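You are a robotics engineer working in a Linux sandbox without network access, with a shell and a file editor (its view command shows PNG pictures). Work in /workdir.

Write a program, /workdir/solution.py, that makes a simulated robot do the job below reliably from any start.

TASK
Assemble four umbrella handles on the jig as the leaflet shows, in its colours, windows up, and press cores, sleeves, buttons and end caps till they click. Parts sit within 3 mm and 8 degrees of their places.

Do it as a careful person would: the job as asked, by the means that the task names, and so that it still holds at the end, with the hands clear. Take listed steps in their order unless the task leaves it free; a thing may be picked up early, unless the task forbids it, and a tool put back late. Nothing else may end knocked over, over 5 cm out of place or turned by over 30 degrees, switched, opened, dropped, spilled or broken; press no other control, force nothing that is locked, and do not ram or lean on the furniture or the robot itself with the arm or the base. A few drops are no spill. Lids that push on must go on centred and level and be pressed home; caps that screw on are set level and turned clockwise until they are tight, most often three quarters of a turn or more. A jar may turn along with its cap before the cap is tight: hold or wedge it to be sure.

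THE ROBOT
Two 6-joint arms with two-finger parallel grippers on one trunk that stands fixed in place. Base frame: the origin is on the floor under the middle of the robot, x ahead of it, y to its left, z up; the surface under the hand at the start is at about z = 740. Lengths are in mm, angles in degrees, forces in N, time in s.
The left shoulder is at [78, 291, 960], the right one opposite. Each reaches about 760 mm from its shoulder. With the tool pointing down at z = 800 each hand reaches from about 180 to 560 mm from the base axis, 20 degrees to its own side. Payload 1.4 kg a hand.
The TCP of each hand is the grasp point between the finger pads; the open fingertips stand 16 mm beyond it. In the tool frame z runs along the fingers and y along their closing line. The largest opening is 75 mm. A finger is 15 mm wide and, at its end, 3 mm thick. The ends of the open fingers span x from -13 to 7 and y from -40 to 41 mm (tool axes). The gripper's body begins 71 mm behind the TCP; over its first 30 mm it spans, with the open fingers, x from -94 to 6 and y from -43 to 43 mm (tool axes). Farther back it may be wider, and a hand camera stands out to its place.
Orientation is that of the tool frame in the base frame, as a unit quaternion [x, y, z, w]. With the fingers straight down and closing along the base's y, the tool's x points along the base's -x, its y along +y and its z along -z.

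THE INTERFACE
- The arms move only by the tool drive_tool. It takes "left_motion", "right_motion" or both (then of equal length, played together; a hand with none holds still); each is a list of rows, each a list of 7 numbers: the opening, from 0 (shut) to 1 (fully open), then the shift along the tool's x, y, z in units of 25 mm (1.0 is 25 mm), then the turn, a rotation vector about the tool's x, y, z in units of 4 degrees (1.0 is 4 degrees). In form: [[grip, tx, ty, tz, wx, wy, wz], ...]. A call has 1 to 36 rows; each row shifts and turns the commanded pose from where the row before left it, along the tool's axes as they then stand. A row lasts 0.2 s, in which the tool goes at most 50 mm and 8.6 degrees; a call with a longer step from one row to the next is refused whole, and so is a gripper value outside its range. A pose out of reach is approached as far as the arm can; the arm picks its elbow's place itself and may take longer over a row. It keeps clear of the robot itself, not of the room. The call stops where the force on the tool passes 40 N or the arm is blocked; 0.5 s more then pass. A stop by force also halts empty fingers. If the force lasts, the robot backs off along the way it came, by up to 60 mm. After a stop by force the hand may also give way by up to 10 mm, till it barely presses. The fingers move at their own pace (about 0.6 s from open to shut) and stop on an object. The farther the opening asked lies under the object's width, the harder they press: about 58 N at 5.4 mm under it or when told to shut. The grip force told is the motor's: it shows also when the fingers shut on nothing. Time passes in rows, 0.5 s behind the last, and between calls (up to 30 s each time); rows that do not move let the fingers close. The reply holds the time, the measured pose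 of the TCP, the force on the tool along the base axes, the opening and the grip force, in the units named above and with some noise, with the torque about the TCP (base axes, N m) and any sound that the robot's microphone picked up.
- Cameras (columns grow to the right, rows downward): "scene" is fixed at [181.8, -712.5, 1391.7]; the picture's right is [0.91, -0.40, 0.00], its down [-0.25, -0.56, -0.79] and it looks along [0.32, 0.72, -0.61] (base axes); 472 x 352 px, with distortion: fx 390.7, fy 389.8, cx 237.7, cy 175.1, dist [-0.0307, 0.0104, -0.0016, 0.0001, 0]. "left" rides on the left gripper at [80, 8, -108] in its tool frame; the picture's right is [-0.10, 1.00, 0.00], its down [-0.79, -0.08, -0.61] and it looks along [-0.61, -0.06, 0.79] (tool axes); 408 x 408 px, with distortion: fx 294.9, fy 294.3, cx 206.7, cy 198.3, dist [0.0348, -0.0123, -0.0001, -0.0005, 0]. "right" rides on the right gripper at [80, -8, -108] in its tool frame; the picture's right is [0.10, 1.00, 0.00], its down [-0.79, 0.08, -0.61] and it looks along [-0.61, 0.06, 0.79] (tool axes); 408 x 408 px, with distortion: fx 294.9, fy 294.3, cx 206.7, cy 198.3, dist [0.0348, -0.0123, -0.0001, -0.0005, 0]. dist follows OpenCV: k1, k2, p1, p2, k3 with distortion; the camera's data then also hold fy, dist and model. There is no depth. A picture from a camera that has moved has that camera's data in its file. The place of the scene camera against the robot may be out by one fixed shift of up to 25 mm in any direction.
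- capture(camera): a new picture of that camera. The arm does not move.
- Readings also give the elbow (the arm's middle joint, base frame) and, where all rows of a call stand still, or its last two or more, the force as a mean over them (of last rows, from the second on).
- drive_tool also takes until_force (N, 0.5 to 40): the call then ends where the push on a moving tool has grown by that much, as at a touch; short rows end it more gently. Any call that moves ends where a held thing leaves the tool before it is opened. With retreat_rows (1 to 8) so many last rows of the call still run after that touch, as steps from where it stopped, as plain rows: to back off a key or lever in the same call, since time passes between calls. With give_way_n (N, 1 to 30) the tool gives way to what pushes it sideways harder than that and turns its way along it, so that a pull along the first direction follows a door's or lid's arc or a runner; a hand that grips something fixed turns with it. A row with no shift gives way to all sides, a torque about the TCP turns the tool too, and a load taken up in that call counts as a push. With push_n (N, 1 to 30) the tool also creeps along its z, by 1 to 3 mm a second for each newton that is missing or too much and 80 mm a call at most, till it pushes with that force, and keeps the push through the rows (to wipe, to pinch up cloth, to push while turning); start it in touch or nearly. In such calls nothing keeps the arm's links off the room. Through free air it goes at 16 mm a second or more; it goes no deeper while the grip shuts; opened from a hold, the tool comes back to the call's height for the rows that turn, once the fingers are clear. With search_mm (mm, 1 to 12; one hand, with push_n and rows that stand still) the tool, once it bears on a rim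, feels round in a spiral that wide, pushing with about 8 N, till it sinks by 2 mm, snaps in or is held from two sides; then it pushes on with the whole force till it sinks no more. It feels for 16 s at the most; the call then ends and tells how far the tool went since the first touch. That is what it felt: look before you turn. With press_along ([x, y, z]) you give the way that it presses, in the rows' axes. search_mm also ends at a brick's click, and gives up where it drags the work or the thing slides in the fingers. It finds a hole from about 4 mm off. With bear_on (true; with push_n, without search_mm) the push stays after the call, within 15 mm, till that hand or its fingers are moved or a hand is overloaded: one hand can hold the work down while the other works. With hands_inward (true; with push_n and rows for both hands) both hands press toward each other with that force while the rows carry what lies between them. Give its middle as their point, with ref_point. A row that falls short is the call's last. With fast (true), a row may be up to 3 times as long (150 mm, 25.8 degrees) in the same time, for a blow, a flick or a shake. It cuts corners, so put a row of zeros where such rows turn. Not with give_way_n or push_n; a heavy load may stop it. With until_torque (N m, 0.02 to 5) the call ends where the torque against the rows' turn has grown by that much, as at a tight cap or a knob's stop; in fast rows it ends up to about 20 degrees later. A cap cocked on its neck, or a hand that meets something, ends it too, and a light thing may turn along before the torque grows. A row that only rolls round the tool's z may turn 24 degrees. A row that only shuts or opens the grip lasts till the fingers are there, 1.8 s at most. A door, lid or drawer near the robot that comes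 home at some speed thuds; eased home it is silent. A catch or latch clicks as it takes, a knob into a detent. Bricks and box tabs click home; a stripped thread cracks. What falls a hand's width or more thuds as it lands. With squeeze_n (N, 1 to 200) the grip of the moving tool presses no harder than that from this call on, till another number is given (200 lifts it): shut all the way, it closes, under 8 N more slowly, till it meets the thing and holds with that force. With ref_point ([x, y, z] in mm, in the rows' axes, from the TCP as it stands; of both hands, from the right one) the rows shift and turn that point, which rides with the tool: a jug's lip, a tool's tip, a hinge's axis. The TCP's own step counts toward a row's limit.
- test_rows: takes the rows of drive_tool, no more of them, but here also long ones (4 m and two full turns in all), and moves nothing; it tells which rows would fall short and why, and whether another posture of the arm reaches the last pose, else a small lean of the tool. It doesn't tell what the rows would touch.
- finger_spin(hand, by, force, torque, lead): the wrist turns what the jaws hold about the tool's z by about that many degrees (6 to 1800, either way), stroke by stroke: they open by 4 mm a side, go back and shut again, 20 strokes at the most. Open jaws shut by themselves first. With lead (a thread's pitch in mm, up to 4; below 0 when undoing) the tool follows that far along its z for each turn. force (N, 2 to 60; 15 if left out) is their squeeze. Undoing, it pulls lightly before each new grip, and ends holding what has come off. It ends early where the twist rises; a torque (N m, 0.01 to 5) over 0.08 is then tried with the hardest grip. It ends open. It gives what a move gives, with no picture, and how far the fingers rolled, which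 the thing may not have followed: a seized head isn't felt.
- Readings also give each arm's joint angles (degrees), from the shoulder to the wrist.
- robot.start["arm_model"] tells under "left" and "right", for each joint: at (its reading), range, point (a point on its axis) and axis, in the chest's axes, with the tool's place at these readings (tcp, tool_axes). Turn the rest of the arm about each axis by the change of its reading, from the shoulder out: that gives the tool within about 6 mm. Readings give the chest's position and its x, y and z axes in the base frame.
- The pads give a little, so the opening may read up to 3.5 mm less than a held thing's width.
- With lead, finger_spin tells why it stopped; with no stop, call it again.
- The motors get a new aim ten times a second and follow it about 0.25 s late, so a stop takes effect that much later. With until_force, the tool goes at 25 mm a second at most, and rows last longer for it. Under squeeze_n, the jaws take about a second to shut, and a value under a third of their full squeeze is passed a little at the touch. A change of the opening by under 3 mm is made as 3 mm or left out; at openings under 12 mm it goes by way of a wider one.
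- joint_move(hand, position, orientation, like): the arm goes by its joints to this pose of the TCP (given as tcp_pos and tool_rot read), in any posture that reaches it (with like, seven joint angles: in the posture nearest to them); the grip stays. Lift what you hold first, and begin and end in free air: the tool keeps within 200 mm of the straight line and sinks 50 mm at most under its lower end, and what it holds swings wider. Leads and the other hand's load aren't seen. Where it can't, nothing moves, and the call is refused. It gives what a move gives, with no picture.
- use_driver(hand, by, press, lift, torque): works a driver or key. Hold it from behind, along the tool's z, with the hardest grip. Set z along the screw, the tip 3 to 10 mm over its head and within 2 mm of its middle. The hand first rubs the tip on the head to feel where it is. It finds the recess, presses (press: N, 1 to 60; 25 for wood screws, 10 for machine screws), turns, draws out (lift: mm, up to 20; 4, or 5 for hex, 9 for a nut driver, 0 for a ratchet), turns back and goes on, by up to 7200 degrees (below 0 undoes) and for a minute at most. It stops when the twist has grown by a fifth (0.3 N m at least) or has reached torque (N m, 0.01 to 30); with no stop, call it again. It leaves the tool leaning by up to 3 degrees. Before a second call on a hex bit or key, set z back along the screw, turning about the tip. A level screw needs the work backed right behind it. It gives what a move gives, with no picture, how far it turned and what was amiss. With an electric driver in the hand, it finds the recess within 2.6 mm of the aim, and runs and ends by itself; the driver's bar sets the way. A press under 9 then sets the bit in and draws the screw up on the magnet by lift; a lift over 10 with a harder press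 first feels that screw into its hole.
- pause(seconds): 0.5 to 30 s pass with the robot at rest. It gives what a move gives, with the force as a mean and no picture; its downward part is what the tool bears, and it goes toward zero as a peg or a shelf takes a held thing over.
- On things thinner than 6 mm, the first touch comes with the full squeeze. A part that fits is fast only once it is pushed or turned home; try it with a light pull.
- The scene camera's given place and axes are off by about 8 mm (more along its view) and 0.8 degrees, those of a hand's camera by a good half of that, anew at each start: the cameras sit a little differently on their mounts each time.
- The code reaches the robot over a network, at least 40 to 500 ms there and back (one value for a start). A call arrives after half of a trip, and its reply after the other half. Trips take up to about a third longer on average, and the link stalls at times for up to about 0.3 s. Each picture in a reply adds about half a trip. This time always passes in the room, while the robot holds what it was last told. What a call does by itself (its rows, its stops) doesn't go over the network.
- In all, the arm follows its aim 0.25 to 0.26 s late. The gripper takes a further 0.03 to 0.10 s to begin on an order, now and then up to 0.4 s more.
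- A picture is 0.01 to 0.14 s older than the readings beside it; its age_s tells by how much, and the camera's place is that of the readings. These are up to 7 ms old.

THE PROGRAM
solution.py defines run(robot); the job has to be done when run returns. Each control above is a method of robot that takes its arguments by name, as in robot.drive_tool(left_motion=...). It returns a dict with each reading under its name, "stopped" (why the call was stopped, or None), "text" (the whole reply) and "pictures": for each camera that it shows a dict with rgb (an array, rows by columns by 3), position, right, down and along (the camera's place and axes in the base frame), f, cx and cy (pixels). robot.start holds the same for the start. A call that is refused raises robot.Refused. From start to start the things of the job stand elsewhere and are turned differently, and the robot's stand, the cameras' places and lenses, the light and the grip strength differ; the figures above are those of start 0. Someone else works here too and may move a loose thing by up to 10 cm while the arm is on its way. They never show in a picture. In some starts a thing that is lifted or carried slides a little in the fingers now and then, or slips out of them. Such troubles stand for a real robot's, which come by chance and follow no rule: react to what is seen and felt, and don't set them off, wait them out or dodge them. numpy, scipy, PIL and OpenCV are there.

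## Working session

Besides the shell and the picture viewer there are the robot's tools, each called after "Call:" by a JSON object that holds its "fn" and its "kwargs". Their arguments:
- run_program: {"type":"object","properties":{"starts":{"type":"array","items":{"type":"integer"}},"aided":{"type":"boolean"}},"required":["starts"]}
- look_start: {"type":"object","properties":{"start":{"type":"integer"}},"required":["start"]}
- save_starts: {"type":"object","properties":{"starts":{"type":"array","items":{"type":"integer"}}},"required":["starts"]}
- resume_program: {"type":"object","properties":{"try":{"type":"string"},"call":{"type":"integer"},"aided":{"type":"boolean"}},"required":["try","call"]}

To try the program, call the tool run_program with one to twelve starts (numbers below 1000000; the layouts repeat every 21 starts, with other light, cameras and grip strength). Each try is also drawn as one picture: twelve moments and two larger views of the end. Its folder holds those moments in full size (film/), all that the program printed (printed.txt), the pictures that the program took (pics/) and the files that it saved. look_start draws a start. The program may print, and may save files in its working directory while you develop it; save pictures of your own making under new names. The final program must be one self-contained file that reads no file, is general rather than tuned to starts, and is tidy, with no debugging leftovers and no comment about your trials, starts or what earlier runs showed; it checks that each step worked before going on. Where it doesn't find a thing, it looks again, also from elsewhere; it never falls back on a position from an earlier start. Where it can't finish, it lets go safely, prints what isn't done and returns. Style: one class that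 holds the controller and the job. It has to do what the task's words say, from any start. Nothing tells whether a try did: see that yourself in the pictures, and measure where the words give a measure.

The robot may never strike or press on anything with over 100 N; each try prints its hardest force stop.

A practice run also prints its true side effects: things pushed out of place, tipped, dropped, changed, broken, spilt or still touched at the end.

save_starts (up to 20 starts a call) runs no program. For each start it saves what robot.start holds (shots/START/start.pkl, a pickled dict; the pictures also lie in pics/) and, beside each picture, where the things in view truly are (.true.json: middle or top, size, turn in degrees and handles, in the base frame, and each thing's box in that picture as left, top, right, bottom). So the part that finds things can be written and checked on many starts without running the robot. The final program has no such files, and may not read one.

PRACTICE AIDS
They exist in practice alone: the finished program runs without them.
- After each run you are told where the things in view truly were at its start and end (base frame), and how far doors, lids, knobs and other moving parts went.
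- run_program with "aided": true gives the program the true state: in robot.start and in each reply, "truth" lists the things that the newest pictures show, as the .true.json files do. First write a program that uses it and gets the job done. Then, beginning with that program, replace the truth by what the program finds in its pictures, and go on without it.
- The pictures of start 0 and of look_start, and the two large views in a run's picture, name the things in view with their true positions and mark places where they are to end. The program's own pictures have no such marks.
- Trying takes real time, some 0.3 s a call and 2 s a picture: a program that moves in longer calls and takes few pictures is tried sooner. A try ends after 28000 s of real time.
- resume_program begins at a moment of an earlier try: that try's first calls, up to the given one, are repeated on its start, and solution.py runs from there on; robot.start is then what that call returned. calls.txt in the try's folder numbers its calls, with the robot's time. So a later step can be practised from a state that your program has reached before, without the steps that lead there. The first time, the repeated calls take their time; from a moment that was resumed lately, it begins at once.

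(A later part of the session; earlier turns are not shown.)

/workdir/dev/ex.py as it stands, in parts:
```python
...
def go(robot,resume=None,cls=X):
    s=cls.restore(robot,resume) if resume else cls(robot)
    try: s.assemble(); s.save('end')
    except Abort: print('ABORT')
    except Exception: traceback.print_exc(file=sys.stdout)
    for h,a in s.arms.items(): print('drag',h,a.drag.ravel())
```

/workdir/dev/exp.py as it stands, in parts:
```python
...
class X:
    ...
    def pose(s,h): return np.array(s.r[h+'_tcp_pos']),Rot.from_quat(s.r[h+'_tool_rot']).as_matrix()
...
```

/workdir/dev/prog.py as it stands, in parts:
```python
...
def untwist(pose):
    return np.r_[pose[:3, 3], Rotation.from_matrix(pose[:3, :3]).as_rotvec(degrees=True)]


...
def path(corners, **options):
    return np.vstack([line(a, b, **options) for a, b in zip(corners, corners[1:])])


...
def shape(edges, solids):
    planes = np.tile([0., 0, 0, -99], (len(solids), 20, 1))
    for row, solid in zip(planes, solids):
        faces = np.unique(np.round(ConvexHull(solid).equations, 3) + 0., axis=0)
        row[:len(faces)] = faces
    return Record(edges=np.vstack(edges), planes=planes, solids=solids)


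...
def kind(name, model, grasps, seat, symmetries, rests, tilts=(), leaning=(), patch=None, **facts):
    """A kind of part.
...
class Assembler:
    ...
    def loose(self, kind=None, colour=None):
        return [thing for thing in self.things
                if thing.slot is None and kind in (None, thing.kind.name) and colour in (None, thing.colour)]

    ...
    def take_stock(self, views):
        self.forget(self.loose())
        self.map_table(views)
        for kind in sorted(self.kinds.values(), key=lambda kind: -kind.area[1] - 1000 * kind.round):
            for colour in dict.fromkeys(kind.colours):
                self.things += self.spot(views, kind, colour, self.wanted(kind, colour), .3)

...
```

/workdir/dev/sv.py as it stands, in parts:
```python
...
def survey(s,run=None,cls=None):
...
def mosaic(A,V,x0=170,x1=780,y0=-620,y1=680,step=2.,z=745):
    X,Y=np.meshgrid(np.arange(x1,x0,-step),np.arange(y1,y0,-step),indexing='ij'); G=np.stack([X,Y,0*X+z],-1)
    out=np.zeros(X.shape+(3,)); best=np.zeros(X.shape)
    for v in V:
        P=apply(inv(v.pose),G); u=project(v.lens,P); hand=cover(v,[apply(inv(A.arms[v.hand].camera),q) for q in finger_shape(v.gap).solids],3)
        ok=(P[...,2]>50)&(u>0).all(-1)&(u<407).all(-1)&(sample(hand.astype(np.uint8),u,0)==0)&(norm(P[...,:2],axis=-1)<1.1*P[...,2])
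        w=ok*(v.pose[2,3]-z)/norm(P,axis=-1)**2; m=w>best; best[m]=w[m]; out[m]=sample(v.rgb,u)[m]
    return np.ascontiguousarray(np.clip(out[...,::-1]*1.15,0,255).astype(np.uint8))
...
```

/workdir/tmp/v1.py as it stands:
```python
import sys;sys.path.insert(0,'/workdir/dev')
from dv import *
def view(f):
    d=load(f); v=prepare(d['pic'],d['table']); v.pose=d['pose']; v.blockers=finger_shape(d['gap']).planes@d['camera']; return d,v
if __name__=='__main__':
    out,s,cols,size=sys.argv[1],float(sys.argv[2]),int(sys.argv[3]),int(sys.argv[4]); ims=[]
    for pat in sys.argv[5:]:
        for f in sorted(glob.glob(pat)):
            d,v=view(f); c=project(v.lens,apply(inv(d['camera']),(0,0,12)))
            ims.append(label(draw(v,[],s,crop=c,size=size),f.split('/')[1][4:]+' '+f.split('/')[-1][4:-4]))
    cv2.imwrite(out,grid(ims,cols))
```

```bash
cd /workdir && cat src/c_models.py
```

```text
# ---------------------------------------------------------------------------------- the things

TABLE, PEG_HEIGHT, PITCH = 740., 781.8, 80.
PEGS = PITCH * np.array([1.5, .5, -.5, -1.5])
SLEEVES = ('black', 'blue', 'pink', 'teal')
BUTTONS = ('red', 'white', 'black', 'yellow')


def finger_shape(gap):
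    """The fingers' edges, and the hand as it hides things from its camera, in the tool's frame."""
    edges, solids = [], [block(-94, 7, -48, 48, -100, -64), block(-94, 7, -gap / 2 - 33, gap / 2 + 33, -72, -63.5)]
    for side in (-1, 1):
        def corners(*points):
            return [(x, side * (gap / 2 + y), z) for x, y, z in points]
        edges.append(path(corners((5.85, 2.83, 15.7), (6.05, 7.45, -11.17), (6.2, 17.88, -36.47)), step=2))
        edges.append(line(*corners((5.8, .1, 15.76), (5.8, 1.7, 15.76)), step=.5))
        if gap > 40:
            edges.append(path(corners((4, 0, 15.9), (-5, 0, 15.9), (-17.24, .04, 2.5), (-28.97, .8, -10.6),
                                      (-43.2, 1.8, -26.2))))
        for cuts in (((16, -5, 2.8), (-11, -29.5, 7.5)), ((-11, -29.5, 7.5), (-56, -78, 28), (-64, -94, 28))):
            solids.append(np.array(corners(*[(x, y, z) for z, back, thick in cuts for x in (back, 6) for y in (0, thick)])))
    return shape(edges, solids)


def jig_shape(half=159.49, thick=17.33, top=13.95, plate=-33.85, front=-74.15, lx=9.20, lh=5.77, lw=13.72, ih=3.54, iw=4.87,
              collar=8.94, cl=13.95, pin=4.88, pl=24.31, er=3.65, sy=149.54, s1=-64.00, s2=-12.82, sr=4.28):
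    edges = [line((x, -half, z), (x, half, z), step=7, weight=weight)
             for x, z, weight in ((0, top, .5), (thick, top, .5), (front, plate, .5), (0, plate, .2))]
    solids = [block(0, thick, -half, half, plate, top), block(front, thick, -half, half, plate - 8, plate)]
    for side in (-1, 1):
        y = side * half
        edges.append(path([(thick, y, top), (0, y, top), (0, y, plate), (front, y, plate)], step=4))
        for x in (s1, s2):
            screw = arc(plate, sr, side * sy, x, count=10, weight=.5)
            edges.append(screw[:, [2, 1, 0, 5, 4, 3, 6, 7]])
    for y in PEGS:
        edges += [rectangle(lx - lh, lx + lh, y - lw, y + lw, top), rectangle(lx - ih, lx + ih, y - iw, y + iw, top),
                  flanks((-cl, y, 0), (0, y, 0), collar, step=3.3), flanks((-pl, y, 0), (-cl, y, 0), pin, step=3.3),
                  arc(-cl, collar, y, count=14, weight=.5), arc(-pl, er, y, count=8, weight=.5)]
        solids += [drum(-cl, 0, collar, y), drum(-pl, -cl, pin, y)]
    return shape(edges, solids)


def core_shape(front=26.46, back=-1.96, radius=16.76, stem=5.68, tail=-26.46, flat=11.81, f0=2.45, f1=21.36, fw=12.64, s0=7.84, s1=16.07,
               sw=12.35, rim=16.37, brim=16.66):
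    edges = [flanks((back, 0, 0), (front - 1, 0, 0), radius, step=2), flanks((tail, 0, 0), (back, 0, 0), stem, step=2),
             arc(front, rim), arc(back, brim), arc(tail, stem, start=-80, end=80, count=7, weight=.6)]
    slot = [rectangle(s0, s1, -sw, sw, flat, step=2, weight=.7), rectangle(f0, f1, -fw, fw, flat, step=2, weight=.4)]
    body = drum(f0, f1, radius)
    body[:, 2] = np.minimum(body[:, 2], flat)
    return marked(edges, slot, [body, drum(back, f0, radius), drum(f1, front, rim), drum(tail, back, stem)])


def sleeve_shape(front=42., back=-35.6, radius=18.85, rim=19.45, brim=19.15, boss=8.55, tail=-42., w0=17.25, w1=35.5, ww=6.8,
                 bulge=19.75):
    angle, sill = np.degrees(np.arcsin(ww / radius)), np.sqrt(radius ** 2 - ww ** 2)
    edges = [flanks((back + 2, 0, 0), (front - 1, 0, 0), bulge, step=3.5), arc(front, rim), arc(back, brim, weight=.6),
             arc(tail, boss, count=20, weight=.6), flanks((tail, 0, 0), (back, 0, 0), boss, weight=.6)]
    window = [arc(x, radius, start=-.7 * angle, end=.7 * angle, count=8) for x in (w0, w1)]
    window += [line((w0 + 2, y, sill), (w1 - 2, y, sill), step=1.3) for y in (-ww, ww)]
    return marked(edges, window, [drum(back, front, brim), drum(tail, back, boss)])


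def cap_shape(front=6.5, back=-5.8, radius=20., rim=19.8, brim=19.):
    edges = [flanks((back + 1, 0, 0), (front, 0, 0), radius, step=1.5), arc(front, rim, count=48), arc(back, brim, count=48)]
    return shape(edges, [np.vstack([drum(front, front, rim), drum(back, back, brim)])])


def rounded_square(half, low, high, lower, upper):
    """Corners (y, z) of a square whose lower and upper corners are rounded."""
    corners = []
    for y, z, radius, start in ((half, high, upper, 0), (half, low, lower, 90), (-half, low, lower, 180), (-half, high, upper, 270)):
        centre = np.array([y, z]) - radius * np.sign([y, z])
        corners += [centre + radius * np.array([np.sin(a), np.cos(a)]) for a in np.radians(start + np.arange(4) * 30)]
    return np.array(corners + corners[:1])


def catch_shape(thick=3.27, half=11.3, low=-12.86, high=11.8, lower=8.38, upper=5.94, ih=7.56, il=-9.58, iu=8.72, ir=4.92, hx=8.63, hy=6.32,
                top=11.34, under=9.97, rib=12.7):
    outer, inner = rounded_square(half, low, high, lower, upper), rounded_square(ih, il, iu, ir, 2)
    edges = [path([(x, y, z) for y, z in ring[:-1]], step=2.2, weight=weight)
             for x in (-thick, thick) for ring, weight in ((outer, 1), (inner, .6))]
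    edges += [line((-hx, y, rib), (hx, y, rib), step=1.8) for y in (-hy, hy)] + [rectangle(-hx, hx, -hy, hy, under, step=1.8, weight=.7)]
    edges += [line((x, 1.8 - hy, top), (x, hy - 1.8, top), step=1.3, weight=.7) for x in (-hx, hx)]
    solids = [np.array([(x, y, z) for x in (-thick, thick) for y, z in (*outer[i:i + 3], *inner[i:i + 3])]) for i in range(0, 16, 2)]
    return shape(edges, solids + [block(-hx, hx, -hy, hy, under, top)])


def button_shape(hx=8.16, hy=5.58, hz=4.15, radius=1.4):
    inner = np.array([hx, hy, hz]) - radius
    corners = block(*np.c_[-inner, inner].ravel())
    edges = [flanks(a, b, radius, step=1.3) for a, b in product(corners, corners) if (a < b).sum() == (a != b).sum() == 1]
    box = inner + .8 * radius
    return shape(edges, [block(*np.c_[-box, box].ravel())])


def tray_shape():
    """The holder with two rails; its frame is in the middle of its plate's top."""
    edges = [rectangle(-42.2, 42.2, -121.5, 121.5, 0, step=8), block_edges(13.5, 37.7, -113.5, 113.5, 0, 7.8, step=8)]
    edges += [line((x, -113.5, z), (x, 113.5, z), step=8)
              for x, z in ((-29.4, 0), (-29.4, 12.5), (-24.3, 12.5), (-16.4, 12.5), (-11.6, 12.5), (-11.6, 0))]
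    return shape(edges, [block(-42.2, 42.2, -121.5, 121.5, -10, 0), block(13.5, 37.7, -113.5, 113.5, 0, 7.8),
                         block(-29.4, -11.6, -113.5, 113.5, 0, 12.5)])


def hand_points(gap):
    """Points on the hand's skin, in the tool's frame: fingers, body, wrist and camera; one set for each gap."""
    return SKIN[:, :3] + np.multiply.outer(gap / 2, SKIN[:, 3:] * (0, 1, 0))


SKIN = np.array(
    [(x, side * y, z, side)
     for z, back, thick in ((16, -5, 2.8), (12, -9, 3.5), (7, -13.5, 4.4), (1, -18.5, 5.4), (-7, -26, 6.8), (-16, -34, 9.5),
                            (-26, -43, 13.7), (-38, -57, 18.5), (-54, -78, 23))
     for x in np.linspace(back, 6.2, 3 if z > 10 else 5) for side in (-1, 1) for y in (0, thick)]
    + list(product((-94, -69, -44, -19, 7), (-46, -23, 0, 23, 46), (-68,), (0,)))
    + list(product((-94, -44, 7), (-46, 46), (-101,), (0,))) + list(product((-80, -8), (-32, 0, 32), (-135, -175), (0,)))
    + [(x, y, z, 0) for x, z in ((62, -86), (96, -112), (112, -136), (35, -112)) for y in (-32, -11, 11, 32)], float)
BULGES = np.array([(100, 0, -116, 1), (-94, 0, -68, 1)]).T          # the camera's and the body's lowest corners
PAD = shift(3.55, 0, -7)                                            # the tool's place from where its pads meet a round part


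def grasp_set(rows, symmetries):
    """Grasps from rows of the tool's pose on the part, the part's width there and a cost."""
    poses, widths, costs = map(np.array, zip(*rows))
    return Record(poses=poses, widths=widths, costs=costs, symmetries=symmetries)


def round_grasps(station, width, best_pitch):
    """Grasps across a round part; the last entry of a row tells whether it can go on the jig so."""
    for lean, pitch, flip in product(range(-180, 180, 10), range(-24, 61, 6), (0, 180)):
        pose = shift(station) @ turn('x', lean) @ turn('z', flip) @ turn('y', -pitch) @ DOWN @ PAD
        yield pose, width, ((pitch - best_pitch) / 22) ** 2, abs(lean) <= 30 and not flip


def pinch(rotation, point):
    """The tool's pose that puts the middle of the fingertips' lower edge at a point, and no corner below it."""
    slope = np.clip(-rotation[2, 0] / .35, -1, 1)
    position = point - apply(rotation, (.5 + 2.5 * slope, 0, 15 - 1.5 * abs(slope)))
    position[2] = point[2] - apply(rotation, [(-5, 0, 16), (6, 0, 16)])[:, 2].min()
    return shift(*position) @ rotation


def small_grasps(level, sides):
    """Grasps of a catch or button: across y from above for the jig, and across any of the sides to move it."""
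    for pitch in range(-20, 56, 5):
        yield pinch(turn('y', -pitch) @ DOWN, np.array([0, 0, level])), sides[0][1], ((pitch - 10) / 25) ** 2, True
    for (base, width), angle, flip, bite, aside in product(sides, range(-180, 180, 6), (0, 180), (6, 3.5, 1), (0, -3, 3)):
        pose = base @ turn('z', flip) @ turn('y', -angle) @ DOWN @ shift(aside - .5, 0, bite - 16)
        yield pose, width, (6 - bite) ** 2 / 25 + aside ** 2 / 8, False


def rough_grasps(model, pose):
    """Grasps that aren't square with a small part at a pose, for tight places."""
    turns = inv(frame(pose[:3, :3])) @ np.array([turn('z', yaw) @ turn('y', -pitch) @ turn('x', side) @ DOWN for yaw in range(-120, 121, 10)
                                                 for pitch in range(-18, 49, 6) for side in range(-30, 31, 10)])
    x, y, z = np.moveaxis(apply(inv(turns), np.vstack(model.solids + [model.edges[::3, :3]])), -1, 0)
    for bite, aside in product((6, 4, 2, 0, -3, -6), (0, -3, 3, -6, 6)):
        def between(margin):
            return (z < bite + margin) & (x - aside < 5.5 + margin) & (x - aside > -5.5 - margin - .9 * (bite - z))
        low, high = (side * np.where(between(3), side * y, -20).max(1) for side in (-1, 1))
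        share, span = between(-1.5).mean(1), sum(np.where(between(-1.5), side * y, -20).max(1) for side in (-1, 1))
        for row in np.flatnonzero((share > .2) & (span > .75 * (high - low))):
            cost = 5 + 6 * max(0, .55 - share[row]) + aside ** 2 / 20
            yield turns[row] @ shift(aside - .5, (low[row] + high[row]) / 2, bite - 16), high[row] - low[row], cost


def grounded(model, rotation):
    """The pose of a shape that is turned so and stands on z = 0."""
    return shift(z=-apply(rotation, np.vstack(model.solids))[:, 2].min()) @ rotation


def kind(name, model, grasps, seat, symmetries, rests, tilts=(), leaning=(), patch=None, **facts):
    """A kind of part.

    It goes to its seat (from the peg's root) along `way`, nose first.  It is clear of its mate
    `clear` before the seat, meets it at `entry`, is surely in it at `inside` and is let go at `short`.
    It lies turned by one of `rests`, or `leaning` on a rail; let go at one of `tilts`, it rights itself.
    """
    rows = list(grasps)
    rests, leaning, tilts = ([grounded(model, rotation) for rotation in turns]
                             for turns in ([np.eye(4), *rests], leaning, [np.eye(4), *tilts]))
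    return Record(name=name, shape=model, seat=np.array(seat), grasps=grasp_set([row[:3] for row in rows], symmetries),
                  fitting=grasp_set([row[:3] for row in rows if row[3]], symmetries),
                  rests=rests, leaning=leaning, tilts=tilts,
                  patch=patch or model.solids, middle=patch[0].mean(0) if patch else np.zeros(3), **facts)


def part_kinds():
    """The kinds of parts in the leaflet's order."""
    same, half = np.eye(4), turn('z', 180)
    pushed = dict(way=np.array([1., 0, 0]), round=True, short=0., contrast=(1., 1.), play=(1.2, 1.2), rests=[],
                  tolerance=(2, .5, .5, 2, 1.5, 1.5))
    dropped = dict(way=np.array([0., 0, -1]), round=False, aside=(0, 0), lift=0.)
    catch_sides = [(same, 22.5), (shift(z=10) @ turn('z', 90), 17.2)]
    button_sides = [(same, 11.2), (turn('z', 90), 16.3), (turn('x', 90), 8.4)]
    kinds = [
        kind('core', core_shape(), round_grasps(9, 33.2, 30), (-41.8, 0, 0), nose=26.5, clear=20, entry=9, inside=5.8, aside=(0, .3), lift=0.,
             colours=['black'] * 4, area=(700, 2200), symmetries=[same], **pushed),
        kind('catch', catch_shape(), small_grasps(-1., catch_sides), (-29.85, 0, 4.2), nose=13, clear=32, entry=21.3, inside=18.1, short=10.5,
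             play=(.75, 2), tolerance=(.4, .9, 1.5, 3, 2, 1.5), contrast=(.7, 2.5), colours=['beige'] * 4, area=(90, 750),
             symmetries=[same, half], rests=[turn('y', 77), turn('x', 90)],
             tilts=[turn(axis, side * angle) for axis, angle in (('x', 15), ('y', 6)) for side in (-1, 1)], **dropped),
        kind('sleeve', sleeve_shape(), round_grasps(-4, 39.3, 14), (-55.6, 0, 0), nose=42, clear=62, entry=30.2, inside=27, aside=(0, .8),
             lift=2.2, colours=SLEEVES, area=(1300, 4300), symmetries=[same], **pushed),
        kind('button', button_shape(), small_grasps(.3, button_sides), (-29.5, 0, 21), nose=4.2, clear=16, entry=4., inside=2.6, short=0.,
             play=(1, 1), tolerance=(.5, .5, 1.2, 3, 3, 1.5), contrast=(.6, 3), colours=BUTTONS, area=(55, 400),
             symmetries=[same, half, turn('x', 180), turn('y', 180)], rests=[turn('x', 90), turn('y', 90)],
             leaning=[turn('x', 40), turn('y', 25), turn('y', 50)],
             tilts=[turn(axis, side * 22) for axis in 'xy' for side in (-1, 1)], **dropped),
        kind('cap', cap_shape(), round_grasps(-.5, 40, 30), (-97.8, 0, 0), nose=6.5, clear=20, entry=6.5, inside=4.6, aside=(0, -.6), lift=0.,
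             colours=['white'] * 4, area=(130, 800), symmetries=[turn('x', roll) for roll in range(-30, 31, 10)],
             patch=[np.vstack([arc(x, 20, start=-52, end=52, count=7)[:, :3] for x in (-4, 6)])], **pushed)]
    return {entry.name: entry for entry in kinds}
```

```bash
cd /workdir && grep -l "stock%d\|stock{s}" tmp/*.py | head; cat > tmp/p6.py <<'EOF'
from v1 import *
from sv import *
s=int(sys.argv[1])
A,V,T=survey(s)
A.take_stock(V)
for f in A.fixtures: print(len(f.shape.edges),untwist(f.pose).round(),f.shape.solids[0].mean(0).round().tolist() if not len(f.shape.edges) else '')
for t in A.loose(): print(t.colour,t.kind.name,t.pose[:3,3].round(),round(t.score,2))
pickle.dump({k:v for k,v in vars(A).items() if k not in('robot','reply','last')},open(f'tmp/stock{s}.pkl','wb'))
for t in T:
    if 'core' in t['name']: print(t['name'],t['centre'])
cv2.imwrite('tmp/o.png',mosaic(A,V,step=1.2))
EOF
python tmp/p6.py 7 && python tmp/p1.py 7
```

```text
tmp/p0.py
0 [0. 0. 0. 0. 0. 0.] [246.0, -82.0, 745.0]
0 [0. 0. 0. 0. 0. 0.] [286.0, -221.0, 745.0]
378 [ 467. -158.  750.   -0.   -1.  -30.] 
0 [0. 0. 0. 0. 0. 0.] [483.0, 428.0, 745.0]
0 [0. 0. 0. 0. 0. 0.] [694.0, 588.0, 745.0]
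0 [0. 0. 0. 0. 0. 0.] [671.0, 733.0, 880.0]
0 [0. 0. 0. 0. 0. 0.] [722.0, 228.0, 880.0]
black sleeve [295. 456. 769.] 0.87
blue sleeve [268. 576. 768.] 1.05
pink sleeve [281. 515. 770.] 1.0
teal sleeve [310. 394. 768.] 1.06
black core [ 291. -270.  764.] 0.96
black core [ 282. -206.  764.] 0.9
black core [ 275. -146.  765.] 0.9
white cap [501. 402. 769.] 0.97
white cap [471. 457. 768.] 0.92
white cap [440. 511. 768.] 0.9
white cap [532. 347. 768.] 0.86
beige catch [ 387. -340.  753.] 0.96
beige catch [357.  43. 752.] 0.96
beige catch [300. 129. 754.] 0.94
beige catch [291.  26. 753.] 0.87
red button [ 490. -168.  761.] 1.01
white button [319. -90. 742.] 0.81
black button [309. 210. 745.] 0.95
yellow button [ 405. -311.  745.] 1.0
sprung core [270.0, -94.0, 767.0]
sprung core [277.0, -155.0, 767.0]
sprung core [284.0, -217.0, 767.0]
sprung core [291.0, -278.0, 767.0]
7 <beiC:l0.0> | <blaC:r1.4> r4.5 NONE | | | | 4s
```

View /workdir/tmp/o.png

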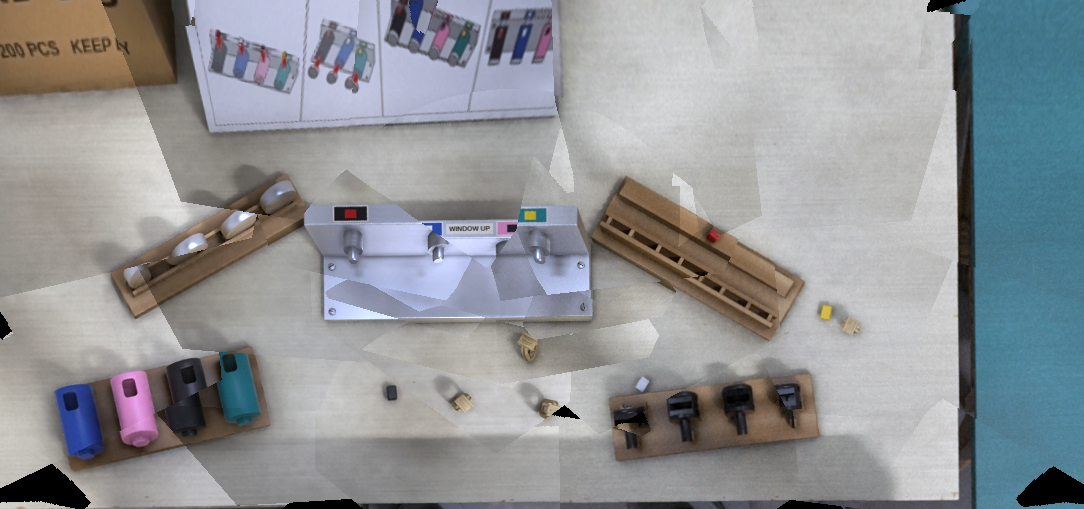

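```bash
cd /workdir && cat > solution.py <<'EOF'
import sys;sys.path.insert(0,'/workdir/dev')
from ex import *
def run(robot): go(robot)
EOF
free -m | head -2; df -h /workdir | tail -1
```

```text
               total        used        free      shared  buff/cache   available
Mem:            3984         383        3421          13         422        3600
/dev/vda        252G  5.6G   76G   7% /
```

Call:
{"fn": "run_program", "kwargs": {"starts": [28,31,36,38,39,40,29,43,37,27], "aided": true}}

```text
start 28: the program ran to its end; ended at 3184 s after 2200 calls; force stops 0; side effects: hj button1 is still touched; picture: runs/025_start28/film.png
truly, at the start (base frame, mm): beige catch middle [387.0, -348.0, 753.0], turned 155.0 degrees; beige catch middle [302.0, 120.0, 753.0], turned 41.0 degrees; beige catch middle [293.0, 19.0, 753.0], turned -105.0 degrees; beige catch middle [357.0, 32.0, 753.0], turned 63.0 degrees; sprung core middle [270.0, -94.0, 767.0], turned -173.0 degrees; sprung core middle [277.0, -155.0, 767.0], turned -173.0 degrees; sprung core middle [284.0, -217.0, 767.0], turned -173.0 degrees; sprung core middle [291.0, -278.0, 767.0], turned -173.0 degrees; black grip sleeve middle [302.0, 446.0, 770.0], turned -168.0 degrees; blue grip sleeve middle [275.0, 567.0, 770.0], turned -168.0 degrees; pink grip sleeve middle [288.0, 506.0, 770.0], turned -168.0 degrees; teal grip sleeve middle [315.0, 385.0, 770.0], turned -168.0 degrees; red button middle [488.0, -181.0, 762.0], turned 140.0 degrees; white button middle [321.0, -100.0, 744.0], turned -33.0 degrees; black button middle [313.0, 201.0, 744.0], turned 4.0 degrees; yellow button middle [406.0, -320.0, 744.0], turned 167.0 degrees
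truly, at the end (base frame, mm): beige catch middle [445.0, 80.0, 786.0], turned -180.0 degrees; beige catch middle [443.0, 242.0, 796.0], turned -1.0 degrees; beige catch middle [445.0, 160.0, 786.0], turned -180.0 degrees; sprung core middle [433.0, 240.0, 782.0], turned 90.0 degrees; sprung core middle [433.0, 80.0, 782.0], turned -91.0 degrees; black grip sleeve middle [302.0, 446.0, 771.0], turned 131.0 degrees; blue grip sleeve middle [418.0, 160.0, 782.0], turned -136.0 degrees; pink grip sleeve middle [418.0, 80.0, 782.0], turned -103.0 degrees; teal grip sleeve middle [418.0, 0.0, 782.0], turned 97.0 degrees; red button middle [488.0, -181.0, 762.0], turned 140.0 degrees; white button middle [443.0, 161.0, 803.0], turned -180.0 degrees; yellow button middle [406.0, -320.0, 744.0], turned 167.0 degrees; end cap middle [445.0, 498.0, 770.0], turned -137.0 degrees; end cap middle [475.0, 444.0, 770.0], turned -118.0 degrees; end cap middle [535.0, 335.0, 770.0], turned -118.0 degrees; cap holder middle [490.0, 417.0, 749.0], turned -61.0 degrees

start 31: the program ran to its end; ended at 5004 s after 2200 calls; force stops 0; side effects: none; picture: runs/025_start31/film.png
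truly, at the start (base frame, mm): beige catch middle [274.0, -112.0, 753.0], turned -23.0 degrees; beige catch middle [359.0, 10.0, 753.0], turned -170.0 degrees; beige catch middle [269.0, -12.0, 753.0], turned -131.0 degrees; sprung core middle [359.0, -147.0, 767.0], turned -180.0 degrees; sprung core middle [359.0, -209.0, 767.0], turned 180.0 degrees; sprung core middle [359.0, -271.0, 767.0], turned -180.0 degrees; sprung core middle [359.0, -333.0, 767.0], turned -180.0 degrees; black grip sleeve middle [307.0, 282.0, 770.0], turned 179.0 degrees; blue grip sleeve middle [309.0, 406.0, 770.0], turned 179.0 degrees; pink grip sleeve middle [308.0, 344.0, 770.0], turned 179.0 degrees; teal grip sleeve middle [307.0, 220.0, 770.0], turned 179.0 degrees; red button middle [450.0, -393.0, 744.0], turned 118.0 degrees; white button middle [409.0, -175.0, 744.0], turned 31.0 degrees; black button middle [556.0, -207.0, 744.0], turned 166.0 degrees; yellow button middle [306.0, -226.0, 744.0], turned -19.0 degrees; end cap middle [492.0, 382.0, 770.0], turned -176.0 degrees
truly, at the end (base frame, mm): blue grip sleeve middle [468.0, 110.0, 782.0], turned -101.0 degrees; black button middle [346.0, 509.0, 746.0], turned -173.0 degrees; yellow button middle [306.0, -226.0, 744.0], turned -19.0 degrees; end cap middle [552.0, 490.0, 770.0], turned -176.0 degrees; end cap middle [522.0, 436.0, 770.0], turned -176.0 degrees; cap holder middle [507.0, 409.0, 749.0], turned -119.0 degrees; sleeve holder middle [310.0, 313.0, 747.0], turned -91.0 degrees; core holder middle [365.0, -236.0, 750.0], turned -91.0 degrees; ring holder middle [479.0, -240.0, 751.0], turned -93.0 degrees

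start 36: the program ran to its end; ended at 3700 s after 2200 calls; force stops 3, the hardest at 47 N; side effects: none; picture: runs/025_start36/film.png
truly, at the start (base frame, mm): beige catch middle [567.0, -405.0, 753.0], turned -138.0 degrees; beige catch middle [598.0, -330.0, 753.0], turned 87.0 degrees; beige catch middle [347.0, -22.0, 753.0], turned 2.0 degrees; beige catch middle [275.0, -276.0, 753.0], turned -132.0 degrees; sprung core middle [354.0, -113.0, 767.0], turned -178.0 degrees; sprung core middle [357.0, -175.0, 767.0], turned -178.0 degrees; sprung core middle [359.0, -237.0, 767.0], turned -178.0 degrees; sprung core middle [361.0, -299.0, 767.0], turned -178.0 degrees; black grip sleeve middle [332.0, 379.0, 770.0], turned 166.0 degrees; blue grip sleeve middle [362.0, 500.0, 770.0], turned 166.0 degrees; pink grip sleeve middle [347.0, 440.0, 770.0], turned 166.0 degrees; teal grip sleeve middle [317.0, 319.0, 770.0], turned 166.0 degrees; red button middle [537.0, -242.0, 744.0], turned 178.0 degrees; white button middle [511.0, 114.0, 752.0], turned 4.0 degrees; black button middle [511.0, 216.0, 752.0], turned 90.0 degrees; yellow button middle [577.0, -121.0, 744.0], turned 34.0 degrees
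truly, at the end (base frame, mm): beige catch middle [494.0, 160.0, 786.0], turned 0.0 degrees; beige catch middle [493.0, 0.0, 786.0], turned 180.0 degrees; beige catch middle [495.0, 240.0, 786.0], turned 0.0 degrees; beige catch middle [493.0, 80.0, 786.0], turned -180.0 degrees; sprung core middle [483.0, 160.0, 782.0], turned -90.0 degrees; black grip sleeve middle [468.0, 240.0, 782.0], turned 92.0 degrees; blue grip sleeve middle [468.0, 160.0, 782.0], turned -99.0 degrees; pink grip sleeve middle [468.0, 80.0, 782.0], turned -96.0 degrees; teal grip sleeve middle [468.0, 0.0, 782.0], turned -96.0 degrees; red button middle [495.0, 241.0, 803.0], turned 0.0 degrees; white button middle [493.0, 160.0, 803.0], turned 179.0 degrees; black button middle [511.0, 216.0, 752.0], turned 90.0 degrees; yellow button middle [588.0, -124.0, 744.0], turned 33.0 degrees; end cap middle [517.0, 448.0, 770.0], turned -161.0 degrees; end cap middle [547.0, 568.0, 770.0], turned -161.0 degrees; end cap middle [532.0, 508.0, 770.0], turned -161.0 degrees

start 38: the program ran to its end; ended at 2930 s after 1785 calls; force stops 0; side effects: none; picture: runs/025_start38/film.png
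truly, at the start (base frame, mm): beige catch middle [348.0, -53.0, 753.0], turned 62.0 degrees; beige catch middle [360.0, 141.0, 753.0], turned -50.0 degrees; beige catch middle [273.0, -9.0, 753.0], turned 102.0 degrees; beige catch middle [693.0, -387.0, 753.0], turned 79.0 degrees; sprung core middle [339.0, -206.0, 767.0], turned -179.0 degrees; sprung core middle [339.0, -268.0, 767.0], turned -179.0 degrees; sprung core middle [340.0, -330.0, 767.0], turned -179.0 degrees; sprung core middle [341.0, -392.0, 767.0], turned -179.0 degrees; black grip sleeve middle [336.0, 322.0, 770.0], turned 164.0 degrees; blue grip sleeve middle [369.0, 441.0, 770.0], turned 164.0 degrees; pink grip sleeve middle [352.0, 381.0, 770.0], turned 164.0 degrees; teal grip sleeve middle [319.0, 262.0, 770.0], turned 164.0 degrees; red button middle [484.0, -346.0, 758.0], turned 1.0 degrees; white button middle [461.0, -464.0, 744.0], turned -15.0 degrees; black button middle [421.0, 112.0, 744.0], turned 55.0 degrees; yellow button middle [572.0, -104.0, 744.0], turned -96.0 degrees
truly, at the end (base frame, mm): sprung core middle [483.0, 60.0, 782.0], turned -90.0 degrees; black grip sleeve middle [468.0, 140.0, 782.0], turned 116.0 degrees; blue grip sleeve middle [468.0, 60.0, 782.0], turned 99.0 degrees; pink grip sleeve middle [468.0, -20.0, 782.0], turned 96.0 degrees; teal grip sleeve middle [468.0, -100.0, 782.0], turned 92.0 degrees; red button middle [495.0, 140.0, 803.0], turned 178.0 degrees; white button middle [362.0, 118.0, 746.0], turned 147.0 degrees; black button middle [493.0, -21.0, 803.0], turned 0.0 degrees; yellow button middle [312.0, 78.0, 744.0], turned 156.0 degrees; end cap middle [509.0, 334.0, 770.0], turned -134.0 degrees; end cap middle [425.0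, 140.0, 782.0], turned -90.0 degrees; end cap middle [501.0, 396.0, 770.0], turned -147.0 degrees; end cap middle [425.0, -20.0, 782.0], turned -95.0 degrees; sleeve holder middle [347.0, 348.0, 747.0], turned -106.0 degrees; core holder middle [341.0, -299.0, 750.0], turned -89.0 degrees; ring holder middle [470.0, -289.0, 751.0], turned -82.0 degrees

start 39: the program ran to its end; ended at 2428 s after 1352 calls; force stops 0; side effects: none; picture: runs/025_start39/film.png
truly, at the start (base frame, mm): beige catch middle [374.0, -1.0, 753.0], turned -146.0 degrees; beige catch middle [504.0, 10.0, 761.0], turned 133.0 degrees; beige catch middle [345.0, 62.0, 753.0], turned 130.0 degrees; beige catch middle [368.0, -427.0, 753.0], turned 106.0 degrees; sprung core middle [359.0, -147.0, 767.0], turned 180.0 degrees; sprung core middle [359.0, -209.0, 767.0], turned -180.0 degrees; sprung core middle [359.0, -271.0, 767.0], turned 180.0 degrees; sprung core middle [359.0, -333.0, 767.0], turned 180.0 degrees; black grip sleeve middle [316.0, 285.0, 770.0], turned 179.0 degrees; blue grip sleeve middle [318.0, 409.0, 770.0], turned 179.0 degrees; pink grip sleeve middle [317.0, 347.0, 770.0], turned 179.0 degrees; teal grip sleeve middle [315.0, 223.0, 770.0], turned 179.0 degrees; red button middle [292.0, -285.0, 744.0], turned 146.0 degrees; white button middle [572.0, -374.0, 744.0], turned -33.0 degrees; black button middle [459.0, -317.0, 754.0], turned -12.0 degrees; end cap middle [517.0, 370.0, 770.0], turned 179.0 degrees
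truly, at the end (base frame, mm): beige catch middle [495.0, 30.0, 786.0], turned 0.0 degrees; beige catch middle [504.0, 7.0, 754.0], turned 116.0 degrees; sprung core middle [483.0, 30.0, 782.0], turned -90.0 degrees; sprung core middle [483.0, -50.0, 782.0], turned -90.0 degrees; black grip sleeve middle [468.0, 190.0, 782.0], turned 96.0 degrees; blue grip sleeve middle [468.0, 110.0, 782.0], turned 102.0 degrees; pink grip sleeve middle [468.0, 30.0, 782.0], turned 97.0 degrees; teal grip sleeve middle [315.0, 223.0, 771.0], turned 93.0 degrees; red button middle [292.0, -285.0, 744.0], turned 146.0 degrees; white button middle [572.0, -374.0, 744.0], turned -33.0 degrees; black button middle [459.0, -317.0, 754.0], turned -12.0 degrees; yellow button middle [613.0, -134.0, 744.0], turned -14.0 degrees; end cap middle [517.0, 370.0, 770.0], turned 179.0 degrees; end cap middle [585.0, 473.0, 770.0], turned 179.0 degrees; end cap middle [551.0, 422.0, 770.0], turned 179.0 degrees; end cap middle [483.0, 319.0, 770.0], turned 179.0 degrees

start 40: the program ran to its end; ended at 3507 s after 2200 calls; force stops 0; side effects: none; picture: runs/025_start40/film.png
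truly, at the start (base frame, mm): beige catch middle [443.0, -175.0, 751.0], turned 82.0 degrees; beige catch middle [487.0, 118.0, 761.0], turned 116.0 degrees; beige catch middle [629.0, -374.0, 753.0], turned 14.0 degrees; beige catch middle [397.0, 122.0, 753.0], turned 5.0 degrees; sprung core middle [346.0, -110.0, 767.0], turned -180.0 degrees; sprung core middle [346.0, -172.0, 767.0], turned -180.0 degrees; sprung core middle [347.0, -234.0, 767.0], turned -180.0 degrees; sprung core middle [347.0, -296.0, 767.0], turned -180.0 degrees; black grip sleeve middle [349.0, 391.0, 770.0], turned 172.0 degrees; blue grip sleeve middle [365.0, 514.0, 770.0], turned 172.0 degrees; pink grip sleeve middle [357.0, 452.0, 770.0], turned 172.0 degrees; teal grip sleeve middle [340.0, 329.0, 770.0], turned 172.0 degrees; red button middle [316.0, 18.0, 744.0], turned -128.0 degrees; white button middle [378.0, -378.0, 744.0], turned 36.0 degrees; black button middle [459.0, 29.0, 752.0], turned 143.0 degrees; yellow button middle [259.0, -56.0, 744.0], turned -48.0 degrees
truly, at the end (base frame, mm): beige catch middle [493.0, 79.0, 786.0], turned 180.0 degrees; beige catch middle [494.0, 160.0, 786.0], turned 0.0 degrees; beige catch middle [495.0, 244.0, 795.0], turned 0.0 degrees; sprung core middle [483.0, 240.0, 782.0], turned 90.0 degrees; sprung core middle [483.0, 160.0, 782.0], turned 90.0 degrees; sprung core middle [483.0, 80.0, 782.0], turned -91.0 degrees; black grip sleeve middle [349.0, 391.0, 771.0], turned 104.0 degrees; blue grip sleeve middle [468.0, 160.0, 782.0], turned 93.0 degrees; pink grip sleeve middle [468.0, 80.0, 782.0], turned -94.0 degrees; teal grip sleeve middle [468.0, 0.0, 782.0], turned -103.0 degrees; red button middle [316.0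, 18.0, 744.0], turned -128.0 degrees; white button middle [354.0, 287.0, 744.0], turned 171.0 degrees; black button middle [343.0, 213.0, 744.0], turned 87.0 degrees; end cap middle [533.0, 445.0, 770.0], turned -127.0 degrees; end cap middle [597.0, 270.0, 770.0], turned -127.0 degrees; cap holder middle [565.0, 357.0, 749.0], turned -70.0 degrees

start 29: the program ran to its end; ended at 4458 s after 2200 calls; force stops 0; side effects: hj sleeve2 is still touched; picture: runs/025_start29/film.png
truly, at the start (base frame, mm): beige catch middle [479.0, -80.0, 761.0], turned -69.0 degrees; beige catch middle [528.0, -258.0, 746.0], turned 30.0 degrees; beige catch middle [583.0, -8.0, 753.0], turned -94.0 degrees; beige catch middle [563.0, -411.0, 753.0], turned 110.0 degrees; sprung core middle [366.0, -205.0, 767.0], turned 162.0 degrees; sprung core middle [347.0, -264.0, 767.0], turned 162.0 degrees; sprung core middle [327.0, -323.0, 767.0], turned 162.0 degrees; sprung core middle [307.0, -381.0, 767.0], turned 162.0 degrees; black grip sleeve middle [347.0, 264.0, 770.0], turned 176.0 degrees; blue grip sleeve middle [355.0, 388.0, 770.0], turned 176.0 degrees; pink grip sleeve middle [351.0, 326.0, 770.0], turned 176.0 degrees; teal grip sleeve middle [343.0, 202.0, 770.0], turned 176.0 degrees; red button middle [528.0, -183.0, 744.0], turned 174.0 degrees; white button middle [428.0, -149.0, 744.0], turned 84.0 degrees; yellow button middle [421.0, -452.0, 744.0], turned -40.0 degrees; end cap middle [568.0, 244.0, 770.0], turned -144.0 degrees
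truly, at the end (base frame, mm): beige catch middle [493.0, 139.0, 786.0], turned 0.0 degrees; beige catch middle [528.0, -258.0, 746.0], turned 30.0 degrees; beige catch middle [493.0, 61.0, 786.0], turned -180.0 degrees; beige catch middle [494.0, -20.0, 786.0], turned -180.0 degrees; sprung core middle [483.0, -100.0, 782.0], turned -90.0 degrees; sprung core middle [483.0, 60.0, 782.0], turned -90.0 degrees; sprung core middle [483.0, -20.0, 782.0], turned -126.0 degrees; black grip sleeve middle [468.0, 140.0, 782.0], turned 92.0 degrees; blue grip sleeve middle [373.0, -74.0, 760.0], turned 117.0 degrees; pink grip sleeve middle [466.0, -20.0, 780.0], turned 143.0 degrees; teal grip sleeve middle [343.0, 203.0, 771.0], turned -94.0 degrees; red button middle [528.0, -183.0, 744.0], turned 174.0 degrees; white button middle [428.0, -149.0, 744.0], turned 84.0 degrees; black button middle [577.0, -270.0, 744.0], turned 131.0 degrees; yellow button middle [421.0, -452.0, 744.0], turned -40.0 degrees; end cap middle [568.0, 244.0, 770.0], turned -144.0 degrees

start 43: the program ran to its end; ended at 3091 s after 1814 calls; force stops 0; side effects: none; picture: runs/025_start43/film.png
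truly, at the start (base frame, mm): beige catch middle [588.0, -144.0, 753.0], turned 40.0 degrees; beige catch middle [533.0, -87.0, 753.0], turned 83.0 degrees; beige catch middle [398.0, -38.0, 753.0], turned -128.0 degrees; beige catch middle [402.0, 122.0, 753.0], turned -38.0 degrees; sprung core middle [360.0, -104.0, 767.0], turned -179.0 degrees; sprung core middle [361.0, -166.0, 767.0], turned -179.0 degrees; sprung core middle [362.0, -228.0, 767.0], turned -179.0 degrees; sprung core middle [363.0, -290.0, 767.0], turned -179.0 degrees; black grip sleeve middle [365.0, 267.0, 770.0], turned -178.0 degrees; blue grip sleeve middle [361.0, 391.0, 770.0], turned -178.0 degrees; pink grip sleeve middle [363.0, 329.0, 770.0], turned -178.0 degrees; teal grip sleeve middle [367.0, 205.0, 770.0], turned -178.0 degrees; red button middle [581.0, 18.0, 744.0], turned 13.0 degrees; white button middle [296.0, -248.0, 744.0], turned 32.0 degrees; yellow button middle [571.0, -297.0, 744.0], turned 143.0 degrees; end cap middle [520.0, 375.0, 770.0], turned -152.0 degrees
truly, at the end (base frame, mm): black grip sleeve middle [468.0, 240.0, 782.0], turned -102.0 degrees; blue grip sleeve middle [468.0, 160.0, 782.0], turned -109.0 degrees; pink grip sleeve middle [468.0, 80.0, 782.0], turned -105.0 degrees; teal grip sleeve middle [468.0, 0.0, 782.0], turned -94.0 degrees; black button middle [493.0, 79.0, 803.0], turned 2.0 degrees; yellow button middle [493.0, -2.0, 803.0], turned -179.0 degrees; end cap middle [425.0, 80.0, 782.0], turned 92.0 degrees; end cap middle [425.0, 240.0, 782.0], turned -94.0 degrees; end cap middle [425.0, 160.0, 782.0], turned 101.0 degrees; end cap middle [425.0, 0.0, 782.0], turned -91.0 degrees; sleeve holder middle [366.0, 296.0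, 747.0], turned -89.0 degrees; core holder middle [362.0, -196.0, 750.0], turned -89.0 degrees; cap holder middle [523.0, 406.0, 749.0], turned -95.0 degrees; ring holder middle [470.0, -190.0, 751.0], turned -90.0 degrees

start 37: the program ran to its end; ended at 2082 s after 1359 calls; force stops 0; side effects: none; picture: runs/025_start37/film.png
truly, at the start (base frame, mm): beige catch middle [256.0, -306.0, 753.0], turned -179.0 degrees; beige catch middle [351.0, 38.0, 753.0], turned -139.0 degrees; beige catch middle [653.0, -191.0, 753.0], turned -67.0 degrees; beige catch middle [486.0, 7.0, 761.0], turned 62.0 degrees; sprung core middle [366.0, -187.0, 767.0], turned 168.0 degrees; sprung core middle [353.0, -248.0, 767.0], turned 168.0 degrees; sprung core middle [340.0, -308.0, 767.0], turned 168.0 degrees; sprung core middle [327.0, -369.0, 767.0], turned 168.0 degrees; black grip sleeve middle [339.0, 281.0, 770.0], turned -165.0 degrees; pink grip sleeve middle [323.0, 341.0, 770.0], turned -165.0 degrees; teal grip sleeve middle [355.0, 221.0, 770.0], turned -165.0 degrees; red button middle [583.0, -72.0, 744.0], turned -139.0 degrees; white button middle [422.0, 2.0, 744.0], turned 103.0 degrees; black button middle [506.0, -428.0, 744.0], turned 103.0 degrees; yellow button middle [542.0, -162.0, 744.0], turned 27.0 degrees; end cap middle [566.0, 292.0, 770.0], turned -137.0 degrees
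truly, at the end (base frame, mm): black grip sleeve middle [468.0, 140.0, 782.0], turned 114.0 degrees; blue grip sleeve middle [468.0, 60.0, 782.0], turned 108.0 degrees; pink grip sleeve middle [468.0, -20.0, 782.0], turned -125.0 degrees; teal grip sleeve middle [468.0, -100.0, 782.0], turned 94.0 degrees; red button middle [493.0, 142.0, 803.0], turned 180.0 degrees; white button middle [493.0, 61.0, 803.0], turned 179.0 degrees; black button middle [493.0, -20.0, 803.0], turned -179.0 degrees; yellow button middle [493.0, -100.0, 803.0], turned -1.0 degrees; end cap middle [425.0, -100.0, 782.0], turned -99.0 degrees; end cap middle [425.0, -20.0, 782.0], turned -93.0 degrees; end cap middle [425.0, 140.0, 782.0], turned -101.0 degrees; end cap middle [425.0, 60.0, 782.0], turned 94.0 degrees; sleeve holder middle [333.0, 312.0, 747.0], turned -75.0 degrees; core holder middle [347.0, -278.0, 750.0], turned -102.0 degrees; ring holder middle [470.0, -290.0, 751.0], turned -90.0 degrees; cap holder middle [560.0, 322.0, 749.0], turned -80.0 degrees

start 27: the program ran to its end; ended at 2883 s after 1999 calls; force stops 1, the hardest at 40 N; side effects: none; picture: runs/025_start27/film.png
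truly, at the start (base frame, mm): beige catch middle [285.0, -432.0, 753.0], turned 160.0 degrees; beige catch middle [614.0, -215.0, 753.0], turned 101.0 degrees; beige catch middle [350.0, 148.0, 753.0], turned 65.0 degrees; beige catch middle [242.0, -58.0, 753.0], turned 148.0 degrees; sprung core middle [320.0, -139.0, 767.0], turned -180.0 degrees; sprung core middle [320.0, -201.0, 767.0], turned -180.0 degrees; sprung core middle [320.0, -263.0, 767.0], turned -180.0 degrees; sprung core middle [320.0, -325.0, 767.0], turned -180.0 degrees; black grip sleeve middle [266.0, 342.0, 770.0], turned 174.0 degrees; blue grip sleeve middle [278.0, 465.0, 770.0], turned 174.0 degrees; pink grip sleeve middle [272.0, 404.0, 770.0], turned 174.0 degrees; teal grip sleeve middle [260.0, 280.0, 770.0], turned 174.0 degrees; white button middle [225.0, -133.0, 744.0], turned 170.0 degrees; black button middle [260.0, -10.0, 744.0], turned 13.0 degrees; yellow button middle [256.0, -351.0, 744.0], turned -152.0 degrees; end cap middle [429.0, 372.0, 770.0], turned -159.0 degrees
truly, at the end (base frame, mm): black grip sleeve middle [418.0, 190.0, 782.0], turned -117.0 degrees; blue grip sleeve middle [418.0, 110.0, 782.0], turned -91.0 degrees; pink grip sleeve middle [418.0, 30.0, 782.0], turned 104.0 degrees; teal grip sleeve middle [418.0, -50.0, 782.0], turned 92.0 degrees; red button middle [444.0, 190.0, 803.0], turned 0.0 degrees; white button middle [444.0, 109.0, 803.0], turned 0.0 degrees; black button middle [444.0, 29.0, 803.0], turned -180.0 degrees; end cap middle [375.0, 190.0, 782.0], turned -95.0 degrees; end cap middle [375.0, 110.0, 782.0], turned -93.0 degrees; end cap middle [375.0, 30.0, 782.0], turned -97.0 degrees; sleeve holder middle [271.0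, 372.0, 747.0], turned -96.0 degrees; cap holder middle [435.0, 402.0, 749.0], turned -102.0 degrees; core holder middle [321.0, -233.0, 750.0], turned -90.0 degrees; ring holder middle [420.0, -240.0, 751.0], turned -90.0 degrees
```

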